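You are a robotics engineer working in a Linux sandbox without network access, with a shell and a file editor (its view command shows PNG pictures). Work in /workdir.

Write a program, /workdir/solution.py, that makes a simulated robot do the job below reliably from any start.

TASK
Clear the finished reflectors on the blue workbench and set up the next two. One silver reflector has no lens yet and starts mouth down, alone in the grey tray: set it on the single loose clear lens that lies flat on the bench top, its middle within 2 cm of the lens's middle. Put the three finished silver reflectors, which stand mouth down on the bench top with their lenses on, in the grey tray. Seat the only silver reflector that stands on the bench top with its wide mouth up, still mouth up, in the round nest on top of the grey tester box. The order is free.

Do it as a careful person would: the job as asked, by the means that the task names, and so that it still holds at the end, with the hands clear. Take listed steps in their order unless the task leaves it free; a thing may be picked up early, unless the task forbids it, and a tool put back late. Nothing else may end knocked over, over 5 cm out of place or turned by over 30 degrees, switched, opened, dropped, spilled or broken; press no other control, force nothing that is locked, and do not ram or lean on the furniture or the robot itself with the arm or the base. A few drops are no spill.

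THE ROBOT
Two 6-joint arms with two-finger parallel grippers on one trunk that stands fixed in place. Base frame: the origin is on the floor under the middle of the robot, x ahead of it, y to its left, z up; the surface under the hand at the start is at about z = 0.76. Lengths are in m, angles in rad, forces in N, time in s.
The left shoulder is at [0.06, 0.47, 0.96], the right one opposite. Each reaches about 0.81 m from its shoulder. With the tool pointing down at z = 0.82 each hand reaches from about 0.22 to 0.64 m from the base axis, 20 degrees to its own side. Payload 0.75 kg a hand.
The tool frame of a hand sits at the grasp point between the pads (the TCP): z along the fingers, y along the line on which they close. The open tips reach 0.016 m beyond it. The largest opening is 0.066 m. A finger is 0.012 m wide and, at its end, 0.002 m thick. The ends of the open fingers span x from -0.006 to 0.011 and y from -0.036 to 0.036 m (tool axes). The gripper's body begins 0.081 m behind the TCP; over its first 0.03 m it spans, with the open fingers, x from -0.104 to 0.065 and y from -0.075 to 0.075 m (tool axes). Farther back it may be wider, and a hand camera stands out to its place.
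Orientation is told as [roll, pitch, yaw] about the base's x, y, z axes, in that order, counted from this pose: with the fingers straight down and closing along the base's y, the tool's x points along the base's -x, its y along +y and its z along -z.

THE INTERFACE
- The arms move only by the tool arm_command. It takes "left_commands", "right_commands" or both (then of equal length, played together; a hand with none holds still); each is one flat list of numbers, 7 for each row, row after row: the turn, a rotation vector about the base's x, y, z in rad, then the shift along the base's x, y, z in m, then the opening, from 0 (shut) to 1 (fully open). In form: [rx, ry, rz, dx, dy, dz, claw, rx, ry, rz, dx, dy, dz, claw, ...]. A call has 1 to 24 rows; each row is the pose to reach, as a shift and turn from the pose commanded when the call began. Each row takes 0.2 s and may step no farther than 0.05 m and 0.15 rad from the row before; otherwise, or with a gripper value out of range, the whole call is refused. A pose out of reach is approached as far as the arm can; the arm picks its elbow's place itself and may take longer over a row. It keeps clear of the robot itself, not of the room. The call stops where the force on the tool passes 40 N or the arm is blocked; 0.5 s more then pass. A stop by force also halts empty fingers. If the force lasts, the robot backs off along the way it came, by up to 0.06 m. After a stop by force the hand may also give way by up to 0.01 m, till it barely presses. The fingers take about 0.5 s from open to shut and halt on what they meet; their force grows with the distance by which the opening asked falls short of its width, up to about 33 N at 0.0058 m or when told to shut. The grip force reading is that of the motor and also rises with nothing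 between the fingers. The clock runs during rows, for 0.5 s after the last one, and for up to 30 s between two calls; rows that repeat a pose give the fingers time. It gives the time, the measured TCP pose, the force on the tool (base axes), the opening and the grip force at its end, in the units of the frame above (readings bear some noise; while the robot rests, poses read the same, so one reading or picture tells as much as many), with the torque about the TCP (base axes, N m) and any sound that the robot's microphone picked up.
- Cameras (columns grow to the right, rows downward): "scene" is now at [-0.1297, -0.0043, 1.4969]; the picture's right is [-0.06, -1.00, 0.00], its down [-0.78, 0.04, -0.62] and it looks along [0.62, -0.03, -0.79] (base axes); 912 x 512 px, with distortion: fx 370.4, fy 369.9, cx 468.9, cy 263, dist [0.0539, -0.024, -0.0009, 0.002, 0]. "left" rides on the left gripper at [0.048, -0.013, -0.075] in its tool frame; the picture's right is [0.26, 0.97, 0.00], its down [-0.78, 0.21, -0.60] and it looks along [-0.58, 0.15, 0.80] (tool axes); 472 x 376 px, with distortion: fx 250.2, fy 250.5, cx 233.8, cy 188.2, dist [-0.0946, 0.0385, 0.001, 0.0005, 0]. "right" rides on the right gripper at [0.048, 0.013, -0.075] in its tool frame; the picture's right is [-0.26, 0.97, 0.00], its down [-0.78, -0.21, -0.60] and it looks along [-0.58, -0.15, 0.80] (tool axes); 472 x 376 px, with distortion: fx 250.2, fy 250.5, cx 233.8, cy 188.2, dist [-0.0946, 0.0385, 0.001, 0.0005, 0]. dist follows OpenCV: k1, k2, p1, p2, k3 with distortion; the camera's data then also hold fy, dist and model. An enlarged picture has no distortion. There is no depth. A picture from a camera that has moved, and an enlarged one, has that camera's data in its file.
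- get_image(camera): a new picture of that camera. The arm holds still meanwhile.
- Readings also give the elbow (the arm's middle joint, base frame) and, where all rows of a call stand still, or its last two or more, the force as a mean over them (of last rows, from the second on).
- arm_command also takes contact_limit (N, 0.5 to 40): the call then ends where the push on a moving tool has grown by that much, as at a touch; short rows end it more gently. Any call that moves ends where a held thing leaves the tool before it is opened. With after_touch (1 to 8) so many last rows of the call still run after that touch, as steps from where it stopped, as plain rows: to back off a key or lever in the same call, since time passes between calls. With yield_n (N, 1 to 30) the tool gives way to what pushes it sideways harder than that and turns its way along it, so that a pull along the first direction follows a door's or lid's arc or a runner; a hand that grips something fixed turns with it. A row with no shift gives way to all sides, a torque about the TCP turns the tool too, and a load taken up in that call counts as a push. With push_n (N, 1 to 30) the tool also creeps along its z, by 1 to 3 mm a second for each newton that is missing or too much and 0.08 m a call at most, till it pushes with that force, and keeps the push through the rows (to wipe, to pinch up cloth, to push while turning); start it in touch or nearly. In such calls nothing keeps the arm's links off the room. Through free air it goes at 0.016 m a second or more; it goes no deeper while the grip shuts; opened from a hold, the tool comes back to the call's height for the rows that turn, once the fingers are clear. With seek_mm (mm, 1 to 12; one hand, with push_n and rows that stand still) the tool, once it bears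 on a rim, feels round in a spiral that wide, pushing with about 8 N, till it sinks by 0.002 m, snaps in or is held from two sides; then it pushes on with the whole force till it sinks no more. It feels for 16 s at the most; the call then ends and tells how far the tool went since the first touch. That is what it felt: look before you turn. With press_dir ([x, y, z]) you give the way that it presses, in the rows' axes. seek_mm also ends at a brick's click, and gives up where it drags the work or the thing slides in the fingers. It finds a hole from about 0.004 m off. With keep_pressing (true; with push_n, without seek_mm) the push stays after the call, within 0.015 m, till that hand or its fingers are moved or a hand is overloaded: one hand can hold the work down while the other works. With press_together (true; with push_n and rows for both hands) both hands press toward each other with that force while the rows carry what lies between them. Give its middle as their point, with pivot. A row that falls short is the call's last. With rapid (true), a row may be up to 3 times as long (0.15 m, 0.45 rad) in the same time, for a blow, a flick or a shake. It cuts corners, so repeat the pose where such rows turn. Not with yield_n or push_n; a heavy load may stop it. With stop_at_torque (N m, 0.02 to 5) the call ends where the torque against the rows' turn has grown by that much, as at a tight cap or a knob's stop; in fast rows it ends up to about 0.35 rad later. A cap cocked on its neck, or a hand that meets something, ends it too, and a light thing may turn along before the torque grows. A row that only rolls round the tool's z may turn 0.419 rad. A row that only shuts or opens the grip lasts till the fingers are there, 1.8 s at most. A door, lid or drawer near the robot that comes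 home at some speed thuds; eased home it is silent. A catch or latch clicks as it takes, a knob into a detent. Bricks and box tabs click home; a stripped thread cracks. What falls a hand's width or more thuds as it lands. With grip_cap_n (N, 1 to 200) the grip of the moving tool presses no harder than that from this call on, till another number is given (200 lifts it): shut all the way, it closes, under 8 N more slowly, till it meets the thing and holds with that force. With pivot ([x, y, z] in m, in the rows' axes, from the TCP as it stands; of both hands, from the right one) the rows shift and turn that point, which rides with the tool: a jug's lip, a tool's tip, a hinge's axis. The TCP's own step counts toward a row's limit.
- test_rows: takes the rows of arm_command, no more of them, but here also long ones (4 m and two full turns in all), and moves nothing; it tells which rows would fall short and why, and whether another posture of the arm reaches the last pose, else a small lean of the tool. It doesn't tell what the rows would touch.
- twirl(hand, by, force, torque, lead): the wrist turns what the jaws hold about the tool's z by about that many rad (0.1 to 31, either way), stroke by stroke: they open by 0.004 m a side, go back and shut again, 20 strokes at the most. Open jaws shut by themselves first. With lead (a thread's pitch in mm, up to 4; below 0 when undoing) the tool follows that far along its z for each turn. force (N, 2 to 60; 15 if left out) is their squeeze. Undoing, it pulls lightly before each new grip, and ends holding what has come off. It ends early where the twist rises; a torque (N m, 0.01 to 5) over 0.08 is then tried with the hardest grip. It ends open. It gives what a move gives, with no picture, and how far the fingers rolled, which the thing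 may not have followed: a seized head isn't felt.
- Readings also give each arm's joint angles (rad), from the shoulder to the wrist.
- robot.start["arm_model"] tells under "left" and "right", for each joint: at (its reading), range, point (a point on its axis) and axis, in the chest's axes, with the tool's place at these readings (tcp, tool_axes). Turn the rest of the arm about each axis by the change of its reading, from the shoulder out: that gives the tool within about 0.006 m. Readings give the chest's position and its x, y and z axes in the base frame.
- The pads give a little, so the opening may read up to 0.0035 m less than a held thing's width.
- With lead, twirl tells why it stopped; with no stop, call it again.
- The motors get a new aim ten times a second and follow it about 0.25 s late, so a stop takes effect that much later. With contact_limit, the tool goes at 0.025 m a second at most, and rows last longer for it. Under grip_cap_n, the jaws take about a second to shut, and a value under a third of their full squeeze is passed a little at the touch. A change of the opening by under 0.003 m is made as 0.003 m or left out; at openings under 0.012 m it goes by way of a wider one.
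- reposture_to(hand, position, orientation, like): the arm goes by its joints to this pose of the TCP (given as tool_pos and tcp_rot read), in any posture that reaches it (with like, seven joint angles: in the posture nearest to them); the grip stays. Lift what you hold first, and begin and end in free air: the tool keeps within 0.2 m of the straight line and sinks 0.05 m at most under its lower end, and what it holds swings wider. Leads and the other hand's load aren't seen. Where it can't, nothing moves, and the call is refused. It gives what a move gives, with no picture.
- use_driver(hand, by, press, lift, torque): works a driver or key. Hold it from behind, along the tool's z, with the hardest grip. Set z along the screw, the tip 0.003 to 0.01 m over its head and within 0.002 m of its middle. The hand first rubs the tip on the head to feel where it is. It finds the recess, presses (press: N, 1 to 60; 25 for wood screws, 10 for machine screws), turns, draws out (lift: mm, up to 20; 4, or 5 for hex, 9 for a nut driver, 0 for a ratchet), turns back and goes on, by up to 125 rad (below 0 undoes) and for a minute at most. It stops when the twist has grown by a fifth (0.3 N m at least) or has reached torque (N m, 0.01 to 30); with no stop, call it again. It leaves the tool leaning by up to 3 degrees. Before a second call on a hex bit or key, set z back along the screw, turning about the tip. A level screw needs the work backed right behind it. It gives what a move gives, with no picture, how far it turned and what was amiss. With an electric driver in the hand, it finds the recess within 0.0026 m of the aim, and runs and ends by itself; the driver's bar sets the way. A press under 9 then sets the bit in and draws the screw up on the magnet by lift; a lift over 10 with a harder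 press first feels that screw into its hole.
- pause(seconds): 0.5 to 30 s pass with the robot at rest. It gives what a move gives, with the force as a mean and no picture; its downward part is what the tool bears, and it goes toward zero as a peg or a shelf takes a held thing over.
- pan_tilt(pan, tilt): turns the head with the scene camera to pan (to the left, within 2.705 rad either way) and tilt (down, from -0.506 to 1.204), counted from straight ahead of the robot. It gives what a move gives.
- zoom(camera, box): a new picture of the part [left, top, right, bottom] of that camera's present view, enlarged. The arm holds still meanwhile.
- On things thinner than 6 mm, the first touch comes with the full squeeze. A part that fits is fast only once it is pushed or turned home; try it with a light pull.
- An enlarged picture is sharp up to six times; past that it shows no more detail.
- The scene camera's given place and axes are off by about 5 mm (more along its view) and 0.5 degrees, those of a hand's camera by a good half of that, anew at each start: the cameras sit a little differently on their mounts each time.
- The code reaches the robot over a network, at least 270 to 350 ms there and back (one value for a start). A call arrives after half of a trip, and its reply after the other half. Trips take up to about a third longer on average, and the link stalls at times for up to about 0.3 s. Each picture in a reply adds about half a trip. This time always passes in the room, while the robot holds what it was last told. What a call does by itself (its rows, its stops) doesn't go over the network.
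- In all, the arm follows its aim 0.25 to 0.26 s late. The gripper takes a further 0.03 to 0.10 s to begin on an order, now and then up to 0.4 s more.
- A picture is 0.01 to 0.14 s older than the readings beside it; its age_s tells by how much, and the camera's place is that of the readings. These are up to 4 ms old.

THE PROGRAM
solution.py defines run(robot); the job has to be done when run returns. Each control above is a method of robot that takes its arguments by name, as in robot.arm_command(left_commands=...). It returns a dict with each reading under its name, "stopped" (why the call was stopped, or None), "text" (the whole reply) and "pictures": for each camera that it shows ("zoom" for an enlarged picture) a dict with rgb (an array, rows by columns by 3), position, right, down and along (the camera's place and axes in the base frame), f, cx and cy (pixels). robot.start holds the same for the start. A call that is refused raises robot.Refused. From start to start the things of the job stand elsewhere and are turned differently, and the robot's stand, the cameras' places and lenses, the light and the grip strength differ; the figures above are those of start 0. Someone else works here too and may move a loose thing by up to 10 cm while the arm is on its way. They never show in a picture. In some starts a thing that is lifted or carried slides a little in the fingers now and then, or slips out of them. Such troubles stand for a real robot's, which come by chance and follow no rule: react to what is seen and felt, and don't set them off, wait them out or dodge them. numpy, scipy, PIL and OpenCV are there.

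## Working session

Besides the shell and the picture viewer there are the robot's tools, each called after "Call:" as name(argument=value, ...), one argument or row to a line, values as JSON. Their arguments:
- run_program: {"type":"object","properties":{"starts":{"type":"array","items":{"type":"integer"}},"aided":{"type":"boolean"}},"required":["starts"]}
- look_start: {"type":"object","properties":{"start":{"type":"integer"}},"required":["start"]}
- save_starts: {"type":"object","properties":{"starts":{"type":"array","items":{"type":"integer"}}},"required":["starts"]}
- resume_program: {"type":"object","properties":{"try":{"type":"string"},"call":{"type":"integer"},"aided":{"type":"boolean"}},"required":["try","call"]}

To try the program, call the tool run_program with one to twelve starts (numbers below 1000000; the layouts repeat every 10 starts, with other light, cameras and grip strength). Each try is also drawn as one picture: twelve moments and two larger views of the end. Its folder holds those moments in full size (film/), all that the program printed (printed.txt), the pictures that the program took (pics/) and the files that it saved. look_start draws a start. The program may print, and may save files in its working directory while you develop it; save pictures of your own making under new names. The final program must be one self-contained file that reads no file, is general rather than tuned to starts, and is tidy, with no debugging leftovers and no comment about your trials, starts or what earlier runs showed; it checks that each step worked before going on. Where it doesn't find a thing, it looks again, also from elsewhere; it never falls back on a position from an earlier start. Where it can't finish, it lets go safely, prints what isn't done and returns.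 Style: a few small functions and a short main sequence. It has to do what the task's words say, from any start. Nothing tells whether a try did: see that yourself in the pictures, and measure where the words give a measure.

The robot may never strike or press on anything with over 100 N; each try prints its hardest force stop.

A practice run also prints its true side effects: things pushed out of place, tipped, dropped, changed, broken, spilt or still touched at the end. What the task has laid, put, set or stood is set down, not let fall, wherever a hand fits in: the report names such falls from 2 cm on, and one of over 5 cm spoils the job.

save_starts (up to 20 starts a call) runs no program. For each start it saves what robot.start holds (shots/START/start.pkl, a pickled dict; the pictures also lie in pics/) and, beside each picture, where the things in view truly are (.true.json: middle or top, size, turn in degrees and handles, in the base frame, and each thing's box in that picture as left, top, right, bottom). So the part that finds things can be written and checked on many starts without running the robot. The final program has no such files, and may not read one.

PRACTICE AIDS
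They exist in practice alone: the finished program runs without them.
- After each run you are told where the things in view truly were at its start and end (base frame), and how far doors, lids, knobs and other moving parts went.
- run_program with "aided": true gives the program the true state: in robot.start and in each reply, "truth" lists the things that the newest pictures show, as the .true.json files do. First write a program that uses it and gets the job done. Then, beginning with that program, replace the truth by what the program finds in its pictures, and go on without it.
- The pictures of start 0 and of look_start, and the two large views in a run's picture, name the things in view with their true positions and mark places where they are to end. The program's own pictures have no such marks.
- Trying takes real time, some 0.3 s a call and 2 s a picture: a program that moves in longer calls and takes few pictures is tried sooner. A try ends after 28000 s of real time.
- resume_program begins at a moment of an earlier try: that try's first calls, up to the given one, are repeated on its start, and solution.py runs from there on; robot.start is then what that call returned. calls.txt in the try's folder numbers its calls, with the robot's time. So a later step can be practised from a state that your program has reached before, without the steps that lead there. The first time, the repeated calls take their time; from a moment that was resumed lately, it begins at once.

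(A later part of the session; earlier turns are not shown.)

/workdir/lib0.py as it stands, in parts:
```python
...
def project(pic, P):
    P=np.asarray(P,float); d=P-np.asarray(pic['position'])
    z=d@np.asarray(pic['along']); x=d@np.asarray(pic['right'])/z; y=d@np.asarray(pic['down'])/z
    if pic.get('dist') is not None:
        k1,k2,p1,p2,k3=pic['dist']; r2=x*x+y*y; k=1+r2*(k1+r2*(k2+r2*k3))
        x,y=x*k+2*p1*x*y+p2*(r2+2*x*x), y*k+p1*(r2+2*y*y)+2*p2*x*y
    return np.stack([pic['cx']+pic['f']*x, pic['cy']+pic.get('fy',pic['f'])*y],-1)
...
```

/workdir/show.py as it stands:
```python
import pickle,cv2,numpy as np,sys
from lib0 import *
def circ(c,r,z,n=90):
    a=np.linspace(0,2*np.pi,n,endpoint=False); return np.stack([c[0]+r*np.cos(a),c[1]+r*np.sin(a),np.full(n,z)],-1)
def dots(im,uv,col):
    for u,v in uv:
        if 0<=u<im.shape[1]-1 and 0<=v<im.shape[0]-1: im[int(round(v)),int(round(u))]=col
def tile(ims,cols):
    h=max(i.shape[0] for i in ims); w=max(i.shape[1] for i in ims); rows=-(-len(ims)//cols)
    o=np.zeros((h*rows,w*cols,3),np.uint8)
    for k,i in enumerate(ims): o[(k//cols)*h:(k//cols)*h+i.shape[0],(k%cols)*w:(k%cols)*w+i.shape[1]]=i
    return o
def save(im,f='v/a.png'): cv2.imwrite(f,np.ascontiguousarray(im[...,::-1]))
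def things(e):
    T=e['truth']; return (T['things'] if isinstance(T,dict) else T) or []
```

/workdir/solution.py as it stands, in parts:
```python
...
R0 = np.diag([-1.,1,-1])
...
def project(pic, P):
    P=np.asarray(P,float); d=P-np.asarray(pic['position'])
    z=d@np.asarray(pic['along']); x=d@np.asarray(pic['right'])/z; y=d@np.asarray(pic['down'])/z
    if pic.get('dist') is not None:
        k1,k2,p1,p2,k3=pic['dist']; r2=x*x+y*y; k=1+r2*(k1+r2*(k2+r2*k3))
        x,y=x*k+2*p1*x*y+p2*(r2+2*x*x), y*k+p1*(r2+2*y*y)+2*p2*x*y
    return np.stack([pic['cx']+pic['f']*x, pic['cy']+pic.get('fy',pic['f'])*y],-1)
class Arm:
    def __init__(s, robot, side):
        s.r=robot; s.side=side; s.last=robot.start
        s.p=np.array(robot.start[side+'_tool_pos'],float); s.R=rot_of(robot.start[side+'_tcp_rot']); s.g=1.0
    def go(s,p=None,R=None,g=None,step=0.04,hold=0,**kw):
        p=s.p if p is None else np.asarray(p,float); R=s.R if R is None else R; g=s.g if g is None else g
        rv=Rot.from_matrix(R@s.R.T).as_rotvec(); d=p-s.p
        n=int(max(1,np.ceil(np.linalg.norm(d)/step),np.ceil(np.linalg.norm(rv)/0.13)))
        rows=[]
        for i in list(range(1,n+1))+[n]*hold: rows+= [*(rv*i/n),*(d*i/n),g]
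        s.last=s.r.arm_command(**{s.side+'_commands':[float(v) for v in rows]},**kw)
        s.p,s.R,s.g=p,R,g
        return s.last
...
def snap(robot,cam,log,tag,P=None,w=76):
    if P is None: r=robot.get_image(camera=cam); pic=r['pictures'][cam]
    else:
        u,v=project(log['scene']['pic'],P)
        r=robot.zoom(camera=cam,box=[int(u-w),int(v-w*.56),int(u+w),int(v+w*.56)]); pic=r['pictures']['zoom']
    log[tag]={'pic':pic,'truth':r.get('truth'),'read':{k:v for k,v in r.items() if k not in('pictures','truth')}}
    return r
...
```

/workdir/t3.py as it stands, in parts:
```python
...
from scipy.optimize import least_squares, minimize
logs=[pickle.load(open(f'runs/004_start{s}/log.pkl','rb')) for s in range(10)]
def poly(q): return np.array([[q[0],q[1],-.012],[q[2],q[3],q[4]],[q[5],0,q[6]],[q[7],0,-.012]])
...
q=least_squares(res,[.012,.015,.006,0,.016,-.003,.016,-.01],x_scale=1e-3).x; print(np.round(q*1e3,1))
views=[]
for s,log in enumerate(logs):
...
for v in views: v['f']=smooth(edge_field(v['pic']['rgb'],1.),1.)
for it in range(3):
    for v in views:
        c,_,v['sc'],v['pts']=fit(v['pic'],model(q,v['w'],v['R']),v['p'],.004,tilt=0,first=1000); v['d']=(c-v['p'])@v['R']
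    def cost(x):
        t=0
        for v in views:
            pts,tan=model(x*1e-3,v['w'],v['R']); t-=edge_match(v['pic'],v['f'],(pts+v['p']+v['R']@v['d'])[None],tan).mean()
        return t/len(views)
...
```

```bash
cd /workdir; python3 - <<'EOF'
s=open('/workdir/t3.py').read()
a=s.index("obs={"); b=s.index("views=[]")
s=s[:a]+"""OBS={.066:{1:[(420,232),(318,155),(310,173),(346,376)],-1:[(0,127),(153,114),(155,132),(30,376)]},.0264:{1:[(380,222),(272,143),(266,163),(290,376)],-1:[(60,155),(207,127),(206,150),(125,376)]}}
def res(q):
    r=[]
    for w,obs in OBS.items():
      for s in (1,-1):
        uv=project(pic,((poly(q)+[0,w/2,0])*[1,s,1])@R.T+p); o=np.array(obs[s],float)
        r+=[*(uv[1]-o[1]),*(uv[2]-o[2])]
        for i,j in((0,1),(3,2)):
            d=o[i]-o[j]; d/=np.linalg.norm(d); v=uv[i]-o[j]; r.append(d[0]*v[1]-d[1]*v[0])
    return r+list((q-q0)*100)
q0=np.array([.012,.015,.006,0,.016,-.003,.016,-.01])
q=least_squares(res,q0,x_scale=1e-3).x; print(np.round(q*1e3,1),np.round(res(q)))
"""+s[b:]
s=s.replace("for it in range(3)","for it in range(4)").replace("v['sc'],v['pts']=fit","v['sc'],v['pts']=fit").replace("    def cost(x):","    mean=np.median([v['d'] for v in views],0)\n    if it<3:\n        for v in views: v['d']=v['d']-mean\n        q=q+mean[[0,0,0,0,2,0,2,0]]*[1,0,1,0,1,1,1,1]\n    def cost(x):")
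open('/workdir/t3.py','w').write(s)
EOF
python3 t3.py
```

```text
[10.5 19.1  8.6  0.5 14.6  0.5 13.2 -3.8] [ 0. -0. -0. -1. -7. -3.  2.  1. -2.  4. -6. -2.  1.  0.  0. -1. -3.  2.
 -1. -0. -3. -3. -2. -3. -0.  0.  0.  0. -0.  0. -0.  1.]
[13.8 13.9  7.9  0.4 17.8 -0.3 16.4 -5.4] -1.0619310140609741 [-0.  -0.4  0.3]
[14.4 12.6  8.7  0.6 15.5 -1.  14.  -5.8] -1.1783368587493896 [ 0.1 -0.3  0.3]
[14.5 12.7  8.6  0.8 16.  -1.6 15.4 -5.7] -1.1927764415740967 [-0.1 -0.3  0.3]
[14.5 12.8  9.   0.1 15.3 -1.3 15.3 -5.5] -1.5141003131866455 [ 0.2 -0.8 -0.2]
0 L1 0.0660 [ 4.1 -1.6 -5.5] 1.67 | L0.4 0.0264 [ 3.2 -0.7 -3. ] 1.46 | R1 0.0660 [-2.1  0.5  1.2] 1.68 | R0.4 0.0264 [-1.6  0.3  0.5] 1.51
1 L1 0.0660 [-1.9 -2.7  1. ] 1.87 | L0.4 0.0264 [-1.3 -2.7 -0.7] 1.58 | R1 0.0660 [-1.9 -2.5  4.4] 1.62 | R0.4 0.0264 [-2.  -2.8  4.7] 1.58
2 L1 0.0660 [-4.2  0.9 -2.3] 1.77 | L0.4 0.0264 [-4.4  1.2 -1.6] 1.50 | R1 0.0660 [-3.   0.2 -0.5] 1.63 | R0.4 0.0264 [-2.   0.2 -2.4] 1.48
3 L1 0.0660 [ 0.4 -0.4 -1.1] 1.81 | L0.4 0.0264 [ 0.2 -0.  -0.4] 1.54 | R1 0.0660 [-1.8  0.2  4.9] 1.44 | R0.4 0.0264 [-0.9 -0.3  2.4] 1.53
4 L1 0.0660 [ 2.1 -2.7 -1.9] 1.69 | L0.4 0.0264 [ 1.4 -2.1 -0.1] 1.37 | R1 0.0660 [ 1.2  0.7 -2.7] 1.25 | R0.4 0.0264 [ 0.8  0.3 -1.8] 1.36
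5 L1 0.0660 [ 0.2 -0.6 -3.5] 1.73 | L0.4 0.0264 [-0.3 -0.1 -2.1] 1.47 | R1 0.0660 [ 1.  -0.4 -0. ] 1.47 | R0.4 0.0264 [ 1.4 -0.6 -0.6] 1.42
6 L1 0.0660 [ 2.3 -1.4  1.6] 1.77 | L0.4 0.0264 [ 2.4 -1.2  1.6] 1.47 | R1 0.0660 [2.  1.2 2.4] 1.65 | R0.4 0.0264 [2.3 0.8 2.1] 1.58
7 L1 0.0660 [ 6.8 -1.  -4.5] 1.39 | L0.4 0.0264 [ 5.6  0.  -0.8] 1.39 | R1 0.0660 [-0.2 -0.5  2.4] 1.58 | R0.4 0.0264 [-0.8 -1.1  4. ] 1.41
8 L1 0.0660 [ 0.4 -3.8 -1.6] 1.69 | L0.4 0.0264 [ 0.3 -3.5 -1.3] 1.39 | R1 0.0660 [ 1.5 -1.6 -0.3] 1.56 | R0.4 0.0264 [ 0.9 -2.2  1.3] 1.52
9 L1 0.0660 [-1.5 -1.  -0.6] 1.77 | L0.4 0.0264 [-2.  -0.6  0.7] 1.46 | R1 0.0660 [-0.1  0.4 -2.6] 1.58 | R0.4 0.0264 [ 0.2  0.2 -2.8] 1.35
```

View /workdir/v/a.png

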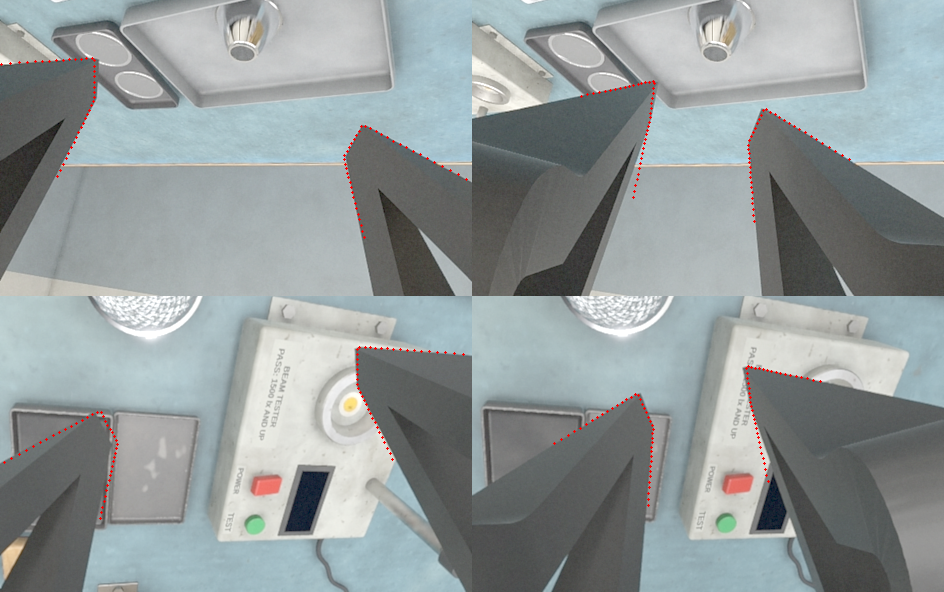

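```bash
cd /workdir; cat > core.py <<'EOF'
import cv2
import numpy as np
from scipy.spatial.transform import Rotation as Rot

UP = np.array([0.0, 0.0, 1.0])
FINGERS_DOWN = np.diag([-1.0, 1.0, -1.0])
SHOULDER = {"left": np.array([0.06, 0.47, 0.96]), "right": np.array([0.06, -0.47, 0.96])}
OPENING = 0.066
FINGER = np.array([[0.0145, 0.0128, -0.012], [0.009, 0, 0.0153], [-0.0013, 0, 0.0153], [-0.0055, 0, -0.012]])
NECK = [(0.015, 0, 360, 24), (0.0132, 0, 360, 40), (0.017, -0.0032, 200, 12), (0.0375, -0.045, 200, 36), (0.0353, -0.045, 170, 24)]
MOUTH = [(0.0375, 0, 360, 48), (0.035, 0, 360, 48), (0.0132, -0.047, 360, 16)]
NEST = [(0.0242, 0, 360, 36), (0.0312, 0, 360, 36), (0.0066, -0.0112, 360, 16), (0.0106, -0.0112, 360, 16)]
LENS = [(0.0375, 0, 360, 48), (0.035, 0, 360, 48)]
LOG = []

def unit(v):
    return v / np.linalg.norm(v)

def project(pic, points):
    d = np.asarray(points) - pic["position"]
    depth = np.maximum(d @ pic["along"], 1e-3)
    x, y = d @ pic["right"] / depth, d @ pic["down"] / depth
    if pic.get("dist") is not None:
        r2 = x * x + y * y
        bulge = 1 + r2 * (pic["dist"][0] + r2 * pic["dist"][1])
        x, y = x * bulge, y * bulge
    return np.stack([pic["cx"] + pic["f"] * x, pic["cy"] + pic.get("fy", pic["f"]) * y], -1).astype(np.float32)

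def edge_field(rgb):
    """Edge directions at twice their angle, so that light-to-dark and dark-to-light agree."""
    img = cv2.GaussianBlur(np.sqrt(rgb.astype(np.float32).mean(2) + 4), (0, 0), 1.0)
    gx, gy = cv2.Sobel(img, cv2.CV_32F, 1, 0), cv2.Sobel(img, cv2.CV_32F, 0, 1)
    return np.dstack([gx * gx - gy * gy, 2 * gx * gy]) / ((np.hypot(gx, gy) + 0.3) ** 1.6)[..., None]

def ring_outline(rings, toward):
    points, tangents = [], []
    for radius, height, arc, n in rings:
        a = np.arctan2(toward[1], toward[0]) + np.radians(arc) * ((np.arange(n) + 0.5) / n - 0.5)
        points.append(np.c_[radius * np.cos(a), radius * np.sin(a), np.full(n, height)])
        tangents.append(np.c_[-np.sin(a), np.cos(a), np.zeros(n)])
    return np.vstack(points), np.vstack(tangents)

def finger_outline(width):
    points, tangents = [], []
    for side in (1, -1):
        corners = (FINGER + [0, width / 2, 0]) * [1, side, 1]
        for a, b, n in zip(corners, corners[1:], (16, 8, 16)):
            points.append(np.linspace(a, b, n + 2)[1:-1])
            tangents.append(np.tile(unit(b - a), (n, 1)))
    return np.vstack(points), np.vstack(tangents)

def edge_match(pic, field, points, tangents):
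    uv = project(pic, points)
    t = project(pic, points + 1e-3 * tangents) - uv
    f = cv2.remap(field, uv[..., 0], uv[..., 1], cv2.INTER_LINEAR)
    tx, ty = t[..., 0], t[..., 1]
    return (f[..., 0] * (ty * ty - tx * tx) - 2 * f[..., 1] * tx * ty) / (tx * tx + ty * ty + 1e-9)

def fit_outline(pic, outline, guess, turn, spread, tilt):
    rng = np.random.default_rng(0)
    ray = unit(guess - pic["position"])
    side = unit(np.cross(ray, UP))
    basis = np.array([side, np.cross(ray, side), ray])
    pixel = np.linalg.norm(guess - pic["position"]) / pic["f"]
    prior = np.array([spread, spread, min(spread, 0.008), tilt, tilt]) + 1e-9
    field = edge_field(pic["rgb"])
    def poses(q):
        return guess + q[:, :3] @ basis, Rot.from_rotvec(np.c_[q[:, 3:], np.zeros(len(q))]).as_matrix() @ turn
    q = rng.standard_normal((4000, 5)) * prior * [1, 1, 0.6, 0.6, 0.6]
    for step in 0.0022 * 0.72 ** np.arange(11):
        soft = cv2.GaussianBlur(field, (0, 0), max(0.7, 0.8 * step / pixel))
        places, turns = poses(q)
        points, tangents = (part @ turns.transpose(0, 2, 1) for part in outline)
        match = edge_match(pic, soft, points + places[:, None], tangents)
        order = np.argsort(-match.mean(1) * (1 - 0.01 * ((q / prior) ** 2).sum(1)))
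        best = q[order[:40]]
        noise = rng.standard_normal((800, 5)) * step * [0.7, 0.7, 2, 250 * tilt, 250 * tilt]
        q = np.vstack([best, np.repeat(best, 20, 0) + noise])
    places, turns = poses(best[:8].mean(0, keepdims=True))
    LOG.append(dict(pic=pic, pts=places[0] + outline[0] @ turns[0].T, score=match[order[0]].mean(), guess=guess, turn=turn, match=match[order[0]]))
    return places[0], turns[0], float(match[order[0]].mean())

def attitude(heading, lean, roll=0.0):
    return Rot.from_euler("ZY", [heading, -lean]).as_matrix() @ FINGERS_DOWN @ Rot.from_euler("z", roll).as_matrix()

def tipping(axis):
    return Rot.align_vectors([axis], [UP])[0].as_matrix()

class Hand:
    def __init__(self, robot, side):
        self.robot, self.side, self.grip = robot, side, 1.0
        self.mount_error = np.zeros(3)
        self.read(robot.start)
        self.view = dict(robot.start["pictures"][side])
        self.mount = (np.array([self.view["position"] - self.pos] + [self.view[k] for k in ("right", "down", "along")])) @ self.rot

    def read(self, reply):
        self.pos = np.array(reply[self.side + "_tool_pos"])
        self.rot = Rot.from_euler("xyz", reply[self.side + "_tcp_rot"]).as_matrix() @ FINGERS_DOWN
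        self.width, self.stopped = reply[self.side + "_width"], reply["stopped"]
        self.reply = reply

    def step(self, shift=np.zeros(3), turn=np.zeros(3), pace=0.03, hold=0, **options):
        n = int(np.ceil(max(1, np.linalg.norm(shift) / pace, np.linalg.norm(turn) / 0.12)))
        rows = [[*(turn * min(i + 1, n) / n), *(shift * min(i + 1, n) / n), self.grip] for i in range(n + hold)]
        self.read(self.robot.arm_command(**{self.side + "_commands": np.ravel(rows).tolist()}, **options))

    def move(self, pos, rot=None, within=0.02, pace=0.03):
        rot = self.rot if rot is None else rot
        errs = []
        for _ in range(8):
            self.step(pos - self.pos, Rot.from_matrix(rot @ self.rot.T).as_rotvec(), pace)
            errs.append(np.round((pos - self.pos) * 1e3, 1).tolist())
            if self.stopped or np.linalg.norm(pos - self.pos) < within:
                break
        if within < .01: print('   move', errs, np.round(np.degrees(Rot.from_matrix(rot @ self.rot.T).as_rotvec()), 1), self.stopped)

    def jaws(self, width, **options):
        self.grip = width / OPENING
        self.step(hold=2, **options)

    def picture(self, point, half=120):
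        offset, right, down, along = self.mount @ self.rot.T
        u, v = project(dict(self.view, position=self.pos + offset, right=right, down=down, along=along), point)
        rows, columns = self.view["rgb"].shape[:2]
        u, v = np.clip(u, half, columns - half), np.clip(v, 0.79 * half, rows - 0.79 * half)
        box = [int(c) for c in (u - half, v - 0.79 * half, u + half, v + 0.79 * half)]
        pic = self.robot.zoom(camera=self.side, box=box)["pictures"]["zoom"]
        axes = np.array([pic["right"], pic["down"], pic["along"]])
        self.rot = Rot.from_matrix(axes.T @ self.mount[1:]).as_matrix()
        self.pos = pic["position"] - self.rot @ self.mount[0]
        return dict(pic, position=pic["position"] - self.rot @ self.mount_error)

    def calibrate(self):
        pic = self.picture(self.pos + 0.01 * self.rot[:, 2], 140)
        place, _, score = fit_outline(pic, finger_outline(self.width), self.pos, self.rot, 0.004, 0)
        self.mount_error = self.mount_error + (place - self.pos) @ self.rot
        print('mount', np.round(self.mount_error * 1e3, 1), round(score, 2), self.width)

    def find(self, rings, guess, axis=UP, spread=0.012, tilt=0.07):
        pic = self.picture(guess - 0.02 * axis * (rings is NECK))
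        outline = ring_outline(rings, pic["position"] - guess)
        place, turn, score = fit_outline(pic, outline, guess, tipping(axis), spread, tilt)
        return place, turn[:, 2], score

def heading_of(side, p):
    d = p - SHOULDER[side]
    return np.arctan2(d[1], d[0])
EOF
cat > ex4.py <<'EOF'
import pickle
def mm(v): return np.round(np.asarray(v)*1e3,1)
def run(robot):
    L,Rr=Hand(robot,'left'),Hand(robot,'right')
    Rr.move(np.array([.27,-.45,1.08]),FINGERS_DOWN)
    L.move(np.array([.33,.2,1.03]),attitude(-.6,.6)); L.calibrate(); L.calibrate()
    c=np.array([.385,.165,.81]); n=UP
    az=heading_of('left',c); e=np.array([np.cos(az),np.sin(az),0]); R0=attitude(az,.62)
    def pose(c,n,off): 
        T=tipping(n); R=T@R0; return c+T@off-R@FINGER[1],R
    for depth in (.003,.006,.010,.018,.028):
        print('=== depth',depth)
        L.move(*pose(c,n,-.05*e+.045*UP)); c,n,s=L.find(NECK,c,n)
        L.move(*pose(c,n,-.012*e+.012*UP),within=.003); c,n,s=L.find(NECK,c,n,.004,.03)
        L.move(*pose(c,n,-depth*UP),within=.001); c,n,s=L.find(NECK,c,n,.004,.03)
        def rel(c,n): 
            d=(L.pos+L.rot@FINGER[1]-c)@tipping(n); return mm([d@e,d@np.cross(UP,e),d[2]]), np.round(np.degrees([n@e,n@np.cross(UP,e)]),1)
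        print('before',rel(c,n),round(s,2)); p0=L.pos.copy(); R1=L.rot.copy(); c0,n0=c,n
        L.jaws(0,grip_cap_n=15); print('width',L.width,L.reply['left_gripper_force'],mm(L.pos-p0),L.reply['left_ft_force'])
        c,n,s=L.find(NECK,c,n,.004,.05); print('shut',rel(c,n),round(s,2))
        p1=L.pos.copy(); L.move(p0+.025*UP,R1,pace=.015); robot.pause(seconds=2); L.step()
        c,n,s=L.find(NECK,c+L.pos-p1,n,.008,.1); print('lifted',rel(c,n),round(s,2),L.width,mm(c-c0))
        L.move(p0,R1,within=.003,pace=.01); L.jaws(OPENING); c,n=c0,n0
    L.move(*pose(c,n,-.05*e+.045*UP))
    pickle.dump(LOG,open('log.pkl','wb'))
EOF
cat core.py ex4.py > solution.py
```

```text
(no output)
```

Call:
run_program(
  starts=[0],
)

```text
start 0: the program ran to its end; ended at 166 s after 112 calls; force stops 1, the hardest at 129 N; side effects: done/cap on the floor; done/cap was pushed out of place; done/cap came off; picture: runs/005_start0/film.png
truly, at the start (base frame, m): reflector middle [0.578, 0.067, 0.787], turned -61.0 degrees; unbagged clear lens middle [0.415, 0.052, 0.761], turned -88.0 degrees; finished reflector middle [0.385, 0.165, 0.786], turned -90.0 degrees; grey work tray top [0.62, 0.07, 0.764], turned -88.0 degrees; finished reflector middle [0.45, 0.255, 0.786], turned -50.0 degrees; finished reflector middle [0.345, 0.265, 0.786], turned -10.0 degrees; reflector middle [0.407, -0.267, 0.783], turned -97.0 degrees; tester nest top [0.59, -0.305, 0.805], turned -90.0 degrees; clear lens middle [0.385, 0.165, 0.761], turned -90.0 degrees; clear lens middle [0.345, 0.265, 0.761], turned -10.0 degrees; clear lens middle [0.45, 0.255, 0.761], turned -50.0 degrees; right flap of the packing carton middle [0.566, 0.36, 0.905], turned to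 30.0 degrees (shut -90.0, open 120.0); front flap of the packing carton middle [0.397, 0.448, 0.899], turned to 35.0 degrees (shut -90.0, open 120.0); bagged clear lens middle [0.391, -0.095, 0.774], turned -5.0 degrees; bagged clear lens middle [0.388, -0.096, 0.772], turned -22.0 degrees; bagged clear lens middle [0.386, -0.093, 0.769], turned -39.0 degrees
truly, at the end (base frame, m): reflector middle [0.58, 0.067, 0.787], turned -61.0 degrees; unbagged clear lens middle [0.415, 0.052, 0.761], turned -88.0 degrees; finished reflector middle [0.456, -0.009, 0.785], turned 107.0 degrees; grey work tray top [0.624, 0.07, 0.764], turned -89.0 degrees; finished reflector middle [0.45, 0.255, 0.786], turned -50.0 degrees; finished reflector middle [0.345, 0.265, 0.786], turned -10.0 degrees; reflector middle [0.407, -0.267, 0.783], turned -97.0 degrees; tester nest top [0.59, -0.305, 0.805], turned -90.0 degrees; clear lens middle [0.345, 0.265, 0.761], turned -10.0 degrees; lens bag middle [0.404, -0.084, 0.77]; bagged clear lens middle [0.391, -0.095, 0.774], turned -6.0 degrees; bagged clear lens middle [0.386, -0.093, 0.769], turned -40.0 degrees; bagged clear lens middle [0.388, -0.096, 0.772], turned -23.0 degrees; bagged clear lens middle [0.381, -0.092, 0.764], turned -74.0 degrees; bagged clear lens middle [0.383, -0.095, 0.767], turned -57.0 degrees; clear lens middle [0.45, 0.255, 0.761], turned -50.0 degrees
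truly, parts that move: right flap of the packing carton turns from -90 (shut) to 120 (open) degrees: 30 at the start, 30 to 30 on the way, 30 at the end; front flap of the packing carton turns from -90 (shut) to 120 (open) degrees: 35 at the start, 35 to 35 on the way, 35 at the end; count button slides from 0 (shut) to 3 (open) mm: -0 at the start, -0 to -0 on the way, -0 at the end
.8,  0.4])) 1.14
lifted (array([-1. , -2.6,  5.5]), array([-1.7,  0.2])) 1.07 0.0009 [-1.   4.7  0.1]
   move [[-2.1, 2.0, -6.9], [-1.2, 1.0, -1.1]] [ 0.3  0.  -0. ] None
=== depth 0.006
   move [[2.3, -5.9, -4.4], [-0.3, 0.9, 0.3]] [-0.1  0.1 -0. ] None
   move [[1.8, 0.1, -1.5], [-1.1, 2.4, -1.1], [-0.8, 2.1, -0.8], [-1.3, 1.2, -0.6], [-1.3, 1.2, -0.6], [-0.8, -0.7, 0.8], [0.7, -0.7, 1.3], [0.0, -1.1, 1.2]] [-0.1 -0.1 -0.3] None
before (array([-0.2,  1.1, -7.7]), array([-1.7,  0.7])) 1.18
width 0.0368 16.5 [ 0.4  0.1 -0.1] [-1.2, 4.5, 0.9]
shut (array([-0.2, -0.6, -7.5]), array([-1.7,  0.6])) 1.22
lifted (array([-7.7, -1.8,  4. ]), array([-1.8, -0.1])) 0.98 0.0 [ 0.9  0.1 -1.1]
   move [[-0.7, -0.9, -5.2], [-1.3, 0.9, -1.0]] [0.1 0.4 0.1] None
=== depth 0.01
   move [[-5.7, -0.1, 2.5], [3.4, -1.1, 1.1], [2.4, -1.2, 0.4]] [-0.3 -0.3 -0.8] None
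   move [[-1.8, 1.7, -11.1], [-1.9, 1.6, -2.0], [-1.8, 1.3, -0.4], [-0.2, 1.9, 0.4], [0.9, -0.6, 2.4], [1.2, -1.1, 2.9], [1.4, 0.9, 1.9], [0.4, -1.5, 2.8]] [-0.5 -0.2  0.4] None
before (array([ -0.5,   1. , -27.6]), array([-4.5,  1.4])) 0.34
width 0.0 17.5 [-0.6  0.9 -0.4] [3.1, -2.6, -2.1]
shut (array([ -0.2,   6.1, -23.3]), array([ 9.4, -4.2])) 0.43
lifted (array([  8.9,  20.8, -22.7]), array([13.3, -5.5])) 0.75 0.0 [-18.9 -10.5  12.6]
   move [[-2.1, 4.4, -15.3], [-2.6, 2.1, -3.3], [-0.9, 1.2, -1.0]] [0.4 0.1 0.1] None
=== depth 0.018
   move [[1.8, -7.2, -3.4], [0.8, -0.6, -0.4]] [0.3 0.1 0. ] None
   move [[0.4, 0.1, -1.4], [0.2, 3.9, -2.2], [-0.9, 3.0, -2.2], [-1.4, -0.8, 0.4], [-1.2, -2.0, 1.6], [0.5, -1.8, 2.2], [1.8, -0.2, 2.2], [0.5, -1.4, 1.9]] [-0.5  0.1 -0.2] None
before (array([ -8.4,   6.4, -19.7]), array([-11.1,  -0.6])) 0.35
width 0.0 20.7 [-0.1 -1.8  0.8] [0.9, -2.9, -0.7]
shut (array([  1.6,  13.8, -21.2]), array([-6.2, -0.4])) 0.29
lifted (array([  9.5,  24.7, -22.6]), array([ 9.2, -2.5])) 0.96 0.0 [-20.9  -1.5  14.1]
   move [[-2.2, 6.8, -20.7], [-0.2, 0.8, -0.9]] [-0.   0.6  0.3] None
=== depth 0.028
   move [[2.2, -3.3, -2.8], [0.1, -0.4, 0.1]] [0.3 0.2 0.3] None
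   move [[0.6, -0.7, -0.9], [-0.5, 0.3, -0.2]] [-0.4 -0.  -0.2] None
before (array([ -1.7,   4.1, -21.1]), array([-5.2, -3.7])) 0.29
width 0.0 14.7 [-0.3 -0.9  0.1] [-6.3, 8.1, 3.4]
shut (array([  5.4,  12.2, -20.3]), array([-4. , -2.1])) 0.25
lifted (array([  6. ,  24.5, -22.6]), array([14.6, -8.4])) 0.81 0.0 [-16.9 -13.9   5. ]
   move [[-3.6, 3.1, -11.9], [-0.1, 1.1, -7.0], [0.8, 1.7, -4.6], [1.1, -0.2, 1.5]] [-0.  -0.1  0.1] None
```

```bash
cd /workdir; head -18 runs/005_start0/printed.txt; grep -n -i "stop\|force" runs/005_start0/calls.txt | head; cat > lv.py <<'EOF'
import sys,pickle,cv2,numpy as np
from core import project
from show import tile,save
def overlay(e,size=None):
    im=np.clip((e['pic']['rgb']/255.)**.75*255,0,255).astype(np.uint8)
    for u,v in project(e['pic'],e['pts']):
        if abs(u)<5000 and abs(v)<5000: cv2.circle(im,(int(round(u)),int(round(v))),1,(255,0,0),-1)
    return im
if __name__=='__main__':
    L=pickle.load(open(sys.argv[1]+'/log.pkl','rb')); ims=[]
    for i in eval(sys.argv[2]):
        im=overlay(L[i]); cv2.putText(im,f"{i} {L[i]['score']:.2f}",(5,20),0,.7,(255,255,0),2); ims.append(im if im.shape[1]<500 else cv2.resize(im,(667,376),interpolation=cv2.INTER_AREA)[:,97:569])
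    save(tile(ims,int(sys.argv[3]) if len(sys.argv)>3 else 3))
EOF
python3 lv.py runs/005_start0 "[4,5,6,9,10,11,12,13,14]"
```

```text
mount [ 4.1 -1.8 -5.1] 1.72 0.066
mount [ 4.1 -1.8 -5.2] 1.75 0.066
=== depth 0.003
   move [[4.7, -3.9, 5.9], [-0.1, -0.2, 2.5]] [-0.1 -0.5 -0. ] None
   move [[0.2, -1.7, -3.2], [-0.5, -0.3, 0.6]] [-0.2  0.1 -0.3] None
before (array([ 1.1,  1.2, -3.5]), array([-1.8, -0.1])) 1.18
width 0.0294 14.6 [ 1.8 -2.5  2. ] [-5.1, 3.7, 6.8]
shut (array([ 4.7, -0.6, -1.8]), array([-1.8,  0.4])) 1.14
lifted (array([-1. , -2.6,  5.5]), array([-1.7,  0.2])) 1.07 0.0009 [-1.   4.7  0.1]
   move [[-2.1, 2.0, -6.9], [-1.2, 1.0, -1.1]] [ 0.3  0.  -0. ] None
=== depth 0.006
   move [[2.3, -5.9, -4.4], [-0.3, 0.9, 0.3]] [-0.1  0.1 -0. ] None
   move [[1.8, 0.1, -1.5], [-1.1, 2.4, -1.1], [-0.8, 2.1, -0.8], [-1.3, 1.2, -0.6], [-1.3, 1.2, -0.6], [-0.8, -0.7, 0.8], [0.7, -0.7, 1.3], [0.0, -1.1, 1.2]] [-0.1 -0.1 -0.3] None
before (array([-0.2,  1.1, -7.7]), array([-1.7,  0.7])) 1.18
width 0.0368 16.5 [ 0.4  0.1 -0.1] [-1.2, 4.5, 0.9]
shut (array([-0.2, -0.6, -7.5]), array([-1.7,  0.6])) 1.22
lifted (array([-7.7, -1.8,  4. ]), array([-1.8, -0.1])) 0.98 0.0 [ 0.9  0.1 -1.1]
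   move [[-0.7, -0.9, -5.2], [-1.3, 0.9, -1.0]] [0.1 0.4 0.1] None
```

View /workdir/v/a.png

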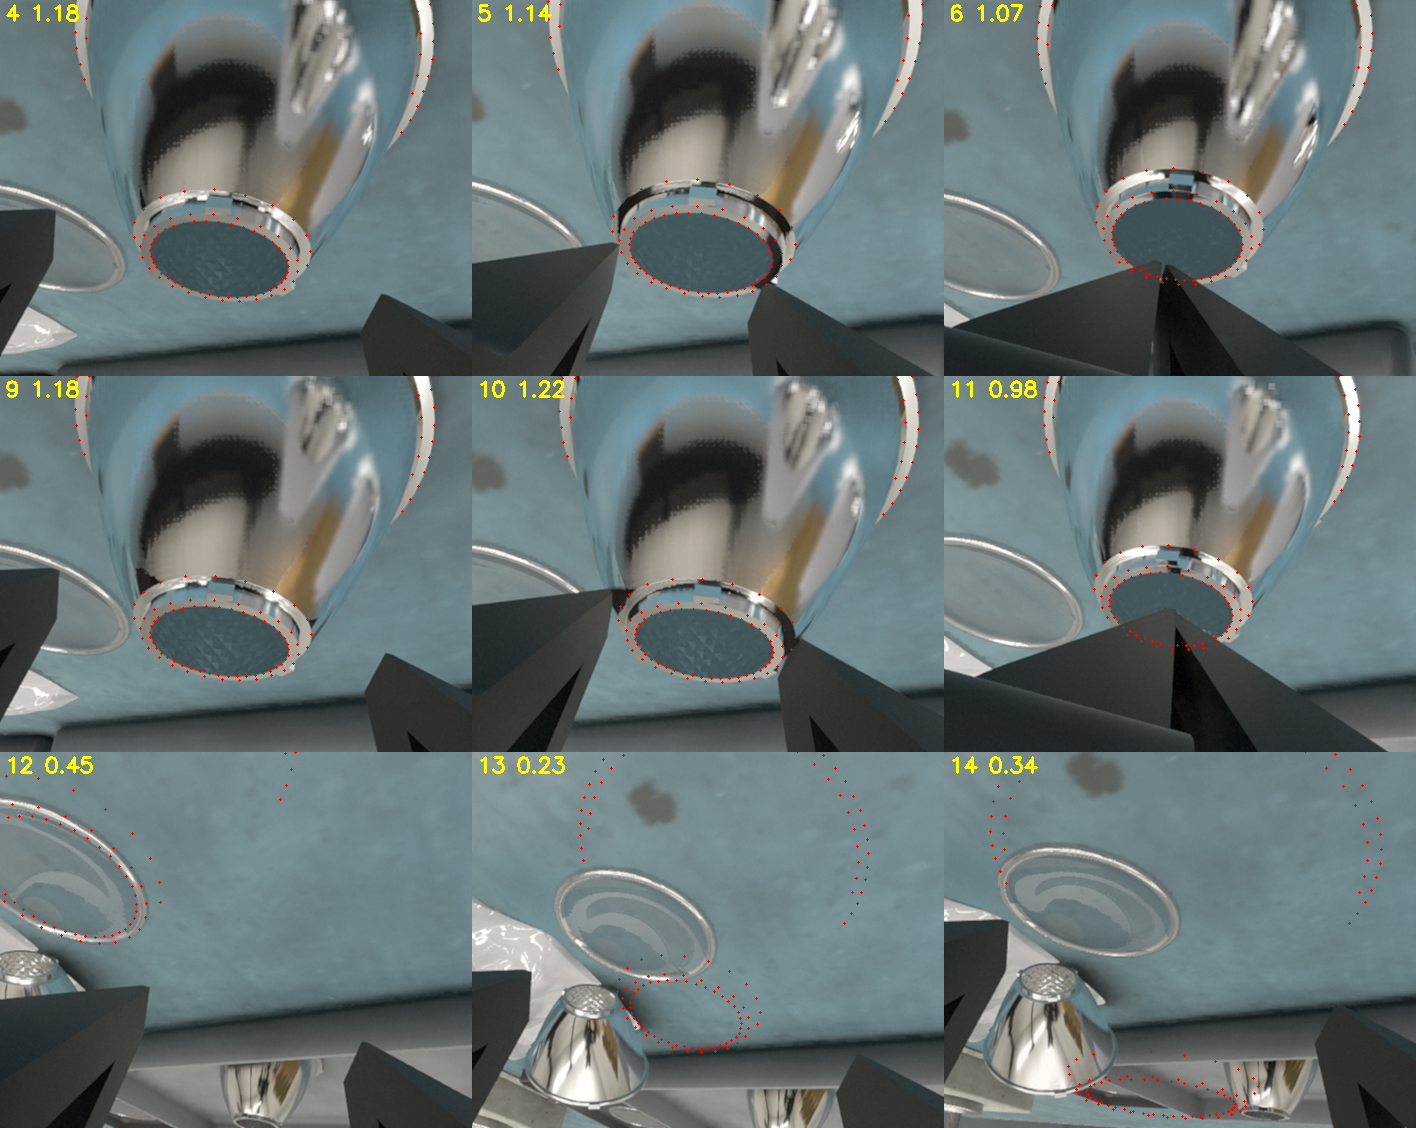

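```bash
cd /workdir; cat > ex5.py <<'EOF'
import pickle
def mm(v): return np.round(np.asarray(v)*1e3,1)
TIP=np.array([.0038,0,.0153])
def trial(H,rings,c,edge,lean,deep,gap,force):
    print('===',H.side,np.degrees(lean),deep,force)
    n=UP; az=heading_of(H.side,c); e=np.array([np.cos(az),np.sin(az),0]); R0=attitude(az,lean,np.pi/2)
    def pose(c,n,s):
        T=tipping(n); R=T@R0; return c+T@(edge*e)+s*R[:,2]-R@TIP,R
    def rel(c,n):
        return mm((c+tipping(n)@(edge*e)-H.pos)@H.rot-TIP), np.round(np.degrees([n@e,n@np.cross(UP,e)]),1)
    H.grip=1
    H.move(*pose(c,n,-.06)); c,n,s=H.find(rings,c,n); print('far',mm(c),rel(c,n),round(s,2))
    if s<.8: return
    H.grip=gap/OPENING
    H.move(*pose(c,n,-.015),within=.002); c,n,s=H.find(rings,c,n,.004,.03); print('near',mm(c),rel(c,n),round(s,2))
    if s<.6: return
    H.move(*pose(c,n,-.004),within=.002)
    H.move(*pose(c,n,deep),within=.0015,pace=.01); c0,n0=c,n; c,n,s=H.find(rings,c,n,.004,.03)
    print('before',mm(c),rel(c,n),round(s,2),H.width); p0=H.pos.copy(); R1=H.rot.copy()
    H.jaws(0,grip_cap_n=force); print('width',H.width,H.reply[H.side+'_gripper_force'],mm(H.pos-p0),H.reply[H.side+'_ft_force'])
    c,n,s=H.find(rings,c,n,.004,.08); print('shut',mm(c),rel(c,n),round(s,2))
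    p1=H.pos.copy(); H.move(p0+.025*UP,R1,pace=.015); H.robot.pause(seconds=2); H.step()
    c,n,s=H.find(rings,c+H.pos-p1,n,.008,.1); print('lifted',mm(c),rel(c,n),round(s,2),H.width)
    held=c[2]-c0[2]>.01
    if held: H.move(p0+.002*UP,R1,within=.003,pace=.01)
    H.jaws(gap); print('opened',H.width)
    H.move(H.pos-.05*H.rot[:,2],pace=.015)
    c,n,s=H.find(rings,c0,n0); print('after',mm(c-c0),rel(c,n),round(s,2))
def run(robot):
    L,Rr=Hand(robot,'left'),Hand(robot,'right')
    Rr.move(np.array([.27,-.45,1.08]),FINGERS_DOWN)
    L.move(np.array([.33,.2,1.03]),attitude(-.6,.6)); L.calibrate()
    L.move(np.array([.35,.18,.97]),attitude(-.7,.52,np.pi/2))
    for lean,deep,f in ((30,.011,12),(36,.011,12),(30,.015,200)):
        trial(L,NECK,np.array([.385,.165,.81]),.0137,np.radians(lean),deep,.016,f)
    L.move(np.array([.3,.22,1.0]))
    Rr.move(np.array([.33,-.2,1.03]),attitude(.6,.6)); Rr.calibrate()
    Rr.move(np.array([.35,-.28,.97]),attitude(.5,.35,np.pi/2))
    for lean,deep,f in ((20,.015,12),(25,.02,200)):
        trial(Rr,MOUTH,np.array([.407,-.267,.807]),-.0358,np.radians(lean),deep,.022,f)
    pickle.dump(LOG,open('log.pkl','wb'))
EOF
cat core.py ex5.py > solution.py
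```

```text
(no output)
```

Call:
run_program(
  starts=[0],
)

```text
start 0: the program ran to its end; ended at 198 s after 143 calls; force stops 0; side effects: none; picture: runs/006_start0/film.png
truly, at the start (base frame, m): reflector middle [0.578, 0.067, 0.787], turned -61.0 degrees; unbagged clear lens middle [0.415, 0.052, 0.761], turned -88.0 degrees; finished reflector middle [0.385, 0.165, 0.786], turned -90.0 degrees; grey work tray top [0.62, 0.07, 0.764], turned -88.0 degrees; finished reflector middle [0.45, 0.255, 0.786], turned -50.0 degrees; finished reflector middle [0.345, 0.265, 0.786], turned -10.0 degrees; reflector middle [0.407, -0.267, 0.783], turned -97.0 degrees; tester nest top [0.59, -0.305, 0.805], turned -90.0 degrees; clear lens middle [0.385, 0.165, 0.761], turned -90.0 degrees; clear lens middle [0.345, 0.265, 0.761], turned -10.0 degrees; clear lens middle [0.45, 0.255, 0.761], turned -50.0 degrees; right flap of the packing carton middle [0.566, 0.36, 0.905], turned to 30.0 degrees (shut -90.0, open 120.0); front flap of the packing carton middle [0.397, 0.448, 0.899], turned to 35.0 degrees (shut -90.0, open 120.0); bagged clear lens middle [0.391, -0.095, 0.774], turned -5.0 degrees; bagged clear lens middle [0.388, -0.096, 0.772], turned -22.0 degrees; bagged clear lens middle [0.386, -0.093, 0.769], turned -39.0 degrees
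truly, at the end (base frame, m): reflector middle [0.578, 0.067, 0.787], turned -61.0 degrees; unbagged clear lens middle [0.415, 0.052, 0.761], turned -88.0 degrees; finished reflector middle [0.37, 0.162, 0.786], turned -91.0 degrees; grey work tray top [0.62, 0.07, 0.764], turned -88.0 degrees; finished reflector middle [0.45, 0.255, 0.786], turned -50.0 degrees; finished reflector middle [0.345, 0.265, 0.786], turned -10.0 degrees; reflector middle [0.404, -0.268, 0.783], turned -96.0 degrees; tester nest top [0.59, -0.305, 0.805], turned -90.0 degrees; ink pad middle [0.405, -0.395, 0.768], turned -90.0 degrees; rubber stamp middle [0.335, -0.495, 0.799], turned -90.0 degrees; test button middle [0.53, -0.422, 0.809], slid to -0.0 (shut 0.0, open 0.003); bagged clear lens middle [0.388, -0.096, 0.772], turned -22.0 degrees; bagged clear lens middle [0.391, -0.095, 0.774], turned -5.0 degrees; bagged clear lens middle [0.383, -0.095, 0.767], turned -56.0 degrees; bagged clear lens middle [0.386, -0.093, 0.769], turned -39.0 degrees; bagged clear lens middle [0.379, -0.093, 0.762], turned -90.0 degrees
truly, parts that move: right flap of the packing carton turns from -90 (shut) to 120 (open) degrees: 30 at the start, 30 to 30 on the way, 30 at the end; front flap of the packing carton turns from -90 (shut) to 120 (open) degrees: 35 at the start, 35 to 35 on the way, 35 at the end; count button slides from 0 (shut) to 3 (open) mm: -0 at the start, -0 to -0 on the way, -0 at the end; power switch turns from -12 (shut) to 12 (open) degrees: -12 at the start, -12 to -12 on the way, -12 at the end; test button slides from 0 (shut) to 3 (open) mm: -0 at the start, -0 to -0 on the way, -0 at the end
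 [-0.2 -0.1 -0.1] None
   move [[-0.4, 0.3, -3.3], [-1.8, 1.0, -2.0], [-1.8, 1.2, -1.7], [-1.6, 1.0, -1.5], [-1.8, 1.2, -1.6], [-1.9, 1.2, -1.6], [-1.6, 1.3, -1.5], [-1.2, 1.2, -1.6]] [0.  0.3 0. ] None
before [376.7 157.8 813.8] (array([ -2.5,  -1.5, -11.6]), array([-3. ,  1.3])) 0.81 0.0138
width 0.0037 33.3 [-0.2  0.4 -1.4] [6.1, -6.5, 11.8]
shut [379.3 156.2 814.7] (array([ -2. ,   2.4, -11.2]), array([-0.8, -0.2])) 0.67
lifted [375.5 156.6 834.9] (array([-2.7,  2.8, -9.2]), array([0.6, 0.3])) 0.63 0.0035
   move [[-5.4, 3.7, -19.6], [-0.6, 2.6, -0.4]] [0.5 0.2 0.5] None
opened 0.0154
after [-5.6 -1.1  0.1] (array([-2.1,  0.2, 25.5]), array([-1.8, -0.1])) 1.6
mount [-1.8  0.6  0.8] 2.02 0.066
=== right 20.0 0.015 12
far [ 404.9 -268.6  806.3] (array([-0.3, -0.9, 59.2]), array([ 0.9, -0.2])) 1.84
   move [[2.5, 2.8, 2.7], [0.7, 2.0, 1.5], [1.1, 0.5, 1.7], [0.2, -0.5, 1.5]] [-0.2 -0.  -0.3] None
near [ 406.1 -269.3  806.5] (array([-1.5,  1.4, 13.7]), array([ 0.8, -0.1])) 1.36
   move [[1.7, 0.1, -2.9], [-1.6, -0.1, 0.3]] [-0.1  0.3  0.5] None
   move [[0.9, -0.1, 0.2]] [ 0.3 -0.4 -0.5] None
before [ 406.8 -269.3  806.7] (array([ -0.8,   1.2, -15.1]), array([ 0.7, -0.1])) 1.14 0.0219
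width 0.0032 14.6 [2.4 1.1 0.9] [-8.3, -3.1, 4.0]
shut [ 406.9 -268.9  806.8] (array([ -0.1,  -0.8, -15.2]), array([ 1.3, -0.1])) 1.12
lifted [ 401.  -272.3  817.2] (array([ -0. ,  -0.7, -15.4]), array([ 4.8, -0.1])) 1.17 0.0032
   move [[-5.6, -3.2, -13.8], [-1.6, -3.1, -0.7], [-0.5, -0.7, 0.3]] [-0.2  0.2  0.1] None
opened 0.0223
after [-3.5  0.2 -0.1] (array([ 1.8,  3.3, 27.4]), array([ 0.8, -0.2])) 1.44
=== right 25.0 0.02 200
far [ 402.7 -269.3  805.7] (array([ 1. , -3.2, 58.8]), array([0.8, 0.1])) 1.76
   move [[-0.9, -0.5, -8.3], [2.6, 1.0, 0.9], [0.8, 1.0, 0.4]] [ 0.2 -0.2  0.3] None
near [ 403.5 -269.9  806.3] (array([ 0. ,  2.2, 15.1]), array([0.7, 0.1])) 1.44
   move [[2.2, -0.1, 0.5], [-0.7, -0.3, 0.5]] [ 0.1 -0.1  0. ] None
   move [[-0.9, 0.2, -0.0]] [ 0.1 -0.  -0.1] None
before [ 404.1 -270.1  806.5] (array([  0.3,  -0. , -20.7]), array([0.8, 0.2])) 1.1 0.0219
width 0.003 33.3 [ 0.8  0.5 -0.2] [-8.9, -5.6, 5.6]
shut [ 404.3 -271.2  807.8] (array([ -0.5,  -0.7, -20.9]), array([-2.1, -0.2])) 1.09
lifted [ 401.9 -272.4  823.6] (array([ -0.6,  -0.6, -20.8]), array([-1.3, -0.6])) 1.04 0.003
   move [[-4.6, -2.7, -12.2], [-2.4, -2.4, -1.6], [1.4, 0.2, 1.4]] [-0.   0.1 -0.3] None
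opened 0.0219
after [-0.1  0.2 -0.4] (array([ 0.5,  5.2, 24.3]), array([0.7, 0.1])) 1.37
```

```bash
cd /workdir; grep -v move runs/006_start0/printed.txt | sed 's/array//g; s/  */ /g' | head -48
```

```text
mount [ 4.1 -1.8 -5.1] 1.72 0.066
=== left 29.999999999999996 0.011 12
far [386.2 161.8 816. ] (([ 0.1, -2.1, 57.9]), ([-1.6, 0.3])) 1.93
near [386.3 164.3 815.8] (([ 1.2, -1.4, 14.2]), ([-1.8, 0.1])) 1.24
before [386.5 161.5 813.8] (([-2.3, -0.2, -9. ]), ([-2.8, 0.9])) 0.89 0.0147
width 0.0039 13.1 [-1.6 1.4 -1.8] [0.4, 0.6, 3.6]
shut [386.3 161.5 813.8] (([-1.9, 2.1, -9.2]), ([-3. , 0.6])) 0.75
lifted [388.6 160.7 841.4] (([ -1.5, 2. , -10.3]), ([0.2, 1.5])) 0.75 0.0037
opened 0.0156
after [-6.6 2.1 0.1] (([-2.2, 2.6, 26.1]), ([-1.4, -0.1])) 1.59
=== left 36.0 0.011 12
far [380.4 166.8 817.1] (([-2.3, 2.6, 51.6]), ([-1.6, -0.1])) 1.84
near [378.2 166.7 817.9] (([-1.5, -0.4, 13.9]), ([-1.4, 0.5])) 1.16
before [381.8 162.7 814.1] (([ 0.3, -0.1, -5. ]), ([-2.9, 0.5])) 0.84 0.0136
width 0.0035 14.4 [-6.8 -3.4 -4.1] [1.1, 1.2, 8.2]
shut [373.6 157.1 813.3] (([-1.9, 2.4, -7.5]), ([-4.2, 0.5])) 0.73
lifted [372.5 166.5 828.2] (([-1.9, 2.2, -7.9]), ([-3. , 1.1])) 0.74 0.0035
opened 0.0154
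after [ 1.1 -2.7 -1. ] (([ 0.5, -4.2, 41.7]), ([-1.7, -0.6])) 1.76
=== left 29.999999999999996 0.015 200
far [376.8 159.9 816.4] (([-9. , 10.2, 52. ]), ([-1.5, 0.3])) 1.95
near [377. 161.5 816. ] (([ 2.4, -1.3, 14.2]), ([-1.9, 0.3])) 1.23
before [376.7 157.8 813.8] (([ -2.5, -1.5, -11.6]), ([-3. , 1.3])) 0.81 0.0138
width 0.0037 33.3 [-0.2 0.4 -1.4] [6.1, -6.5, 11.8]
shut [379.3 156.2 814.7] (([ -2. , 2.4, -11.2]), ([-0.8, -0.2])) 0.67
lifted [375.5 156.6 834.9] (([-2.7, 2.8, -9.2]), ([0.6, 0.3])) 0.63 0.0035
opened 0.0154
after [-5.6 -1.1 0.1] (([-2.1, 0.2, 25.5]), ([-1.8, -0.1])) 1.6
mount [-1.8 0.6 0.8] 2.02 0.066
=== right 20.0 0.015 12
far [ 404.9 -268.6 806.3] (([-0.3, -0.9, 59.2]), ([ 0.9, -0.2])) 1.84
near [ 406.1 -269.3 806.5] (([-1.5, 1.4, 13.7]), ([ 0.8, -0.1])) 1.36
before [ 406.8 -269.3 806.7] (([ -0.8, 1.2, -15.1]), ([ 0.7, -0.1])) 1.14 0.0219
width 0.0032 14.6 [2.4 1.1 0.9] [-8.3, -3.1, 4.0]
shut [ 406.9 -268.9 806.8] (([ -0.1, -0.8, -15.2]), ([ 1.3, -0.1])) 1.12
lifted [ 401. -272.3 817.2] (([ -0. , -0.7, -15.4]), ([ 4.8, -0.1])) 1.17 0.0032
opened 0.0223
after [-3.5 0.2 -0.1] (([ 1.8, 3.3, 27.4]), ([ 0.8, -0.2])) 1.44
=== right 25.0 0.02 200
far [ 402.7 -269.3 805.7] (([ 1. , -3.2, 58.8]), ([0.8, 0.1])) 1.76
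near [ 403.5 -269.9 806.3] (([ 0. , 2.2, 15.1]), ([0.7, 0.1])) 1.44
before [ 404.1 -270.1 806.5] (([ 0.3, -0. , -20.7]), ([0.8, 0.2])) 1.1 0.0219
width 0.003 33.3 [ 0.8 0.5 -0.2] [-8.9, -5.6, 5.6]
shut [ 404.3 -271.2 807.8] (([ -0.5, -0.7, -20.9]), ([-2.1, -0.2])) 1.09
lifted [ 401.9 -272.4 823.6] (([ -0.6, -0.6, -20.8]), ([-1.3, -0.6])) 1.04 0.003
opened 0.0219
after [-0.1 0.2 -0.4] (([ 0.5, 5.2, 24.3]), ([0.7, 0.1])) 1.37
```

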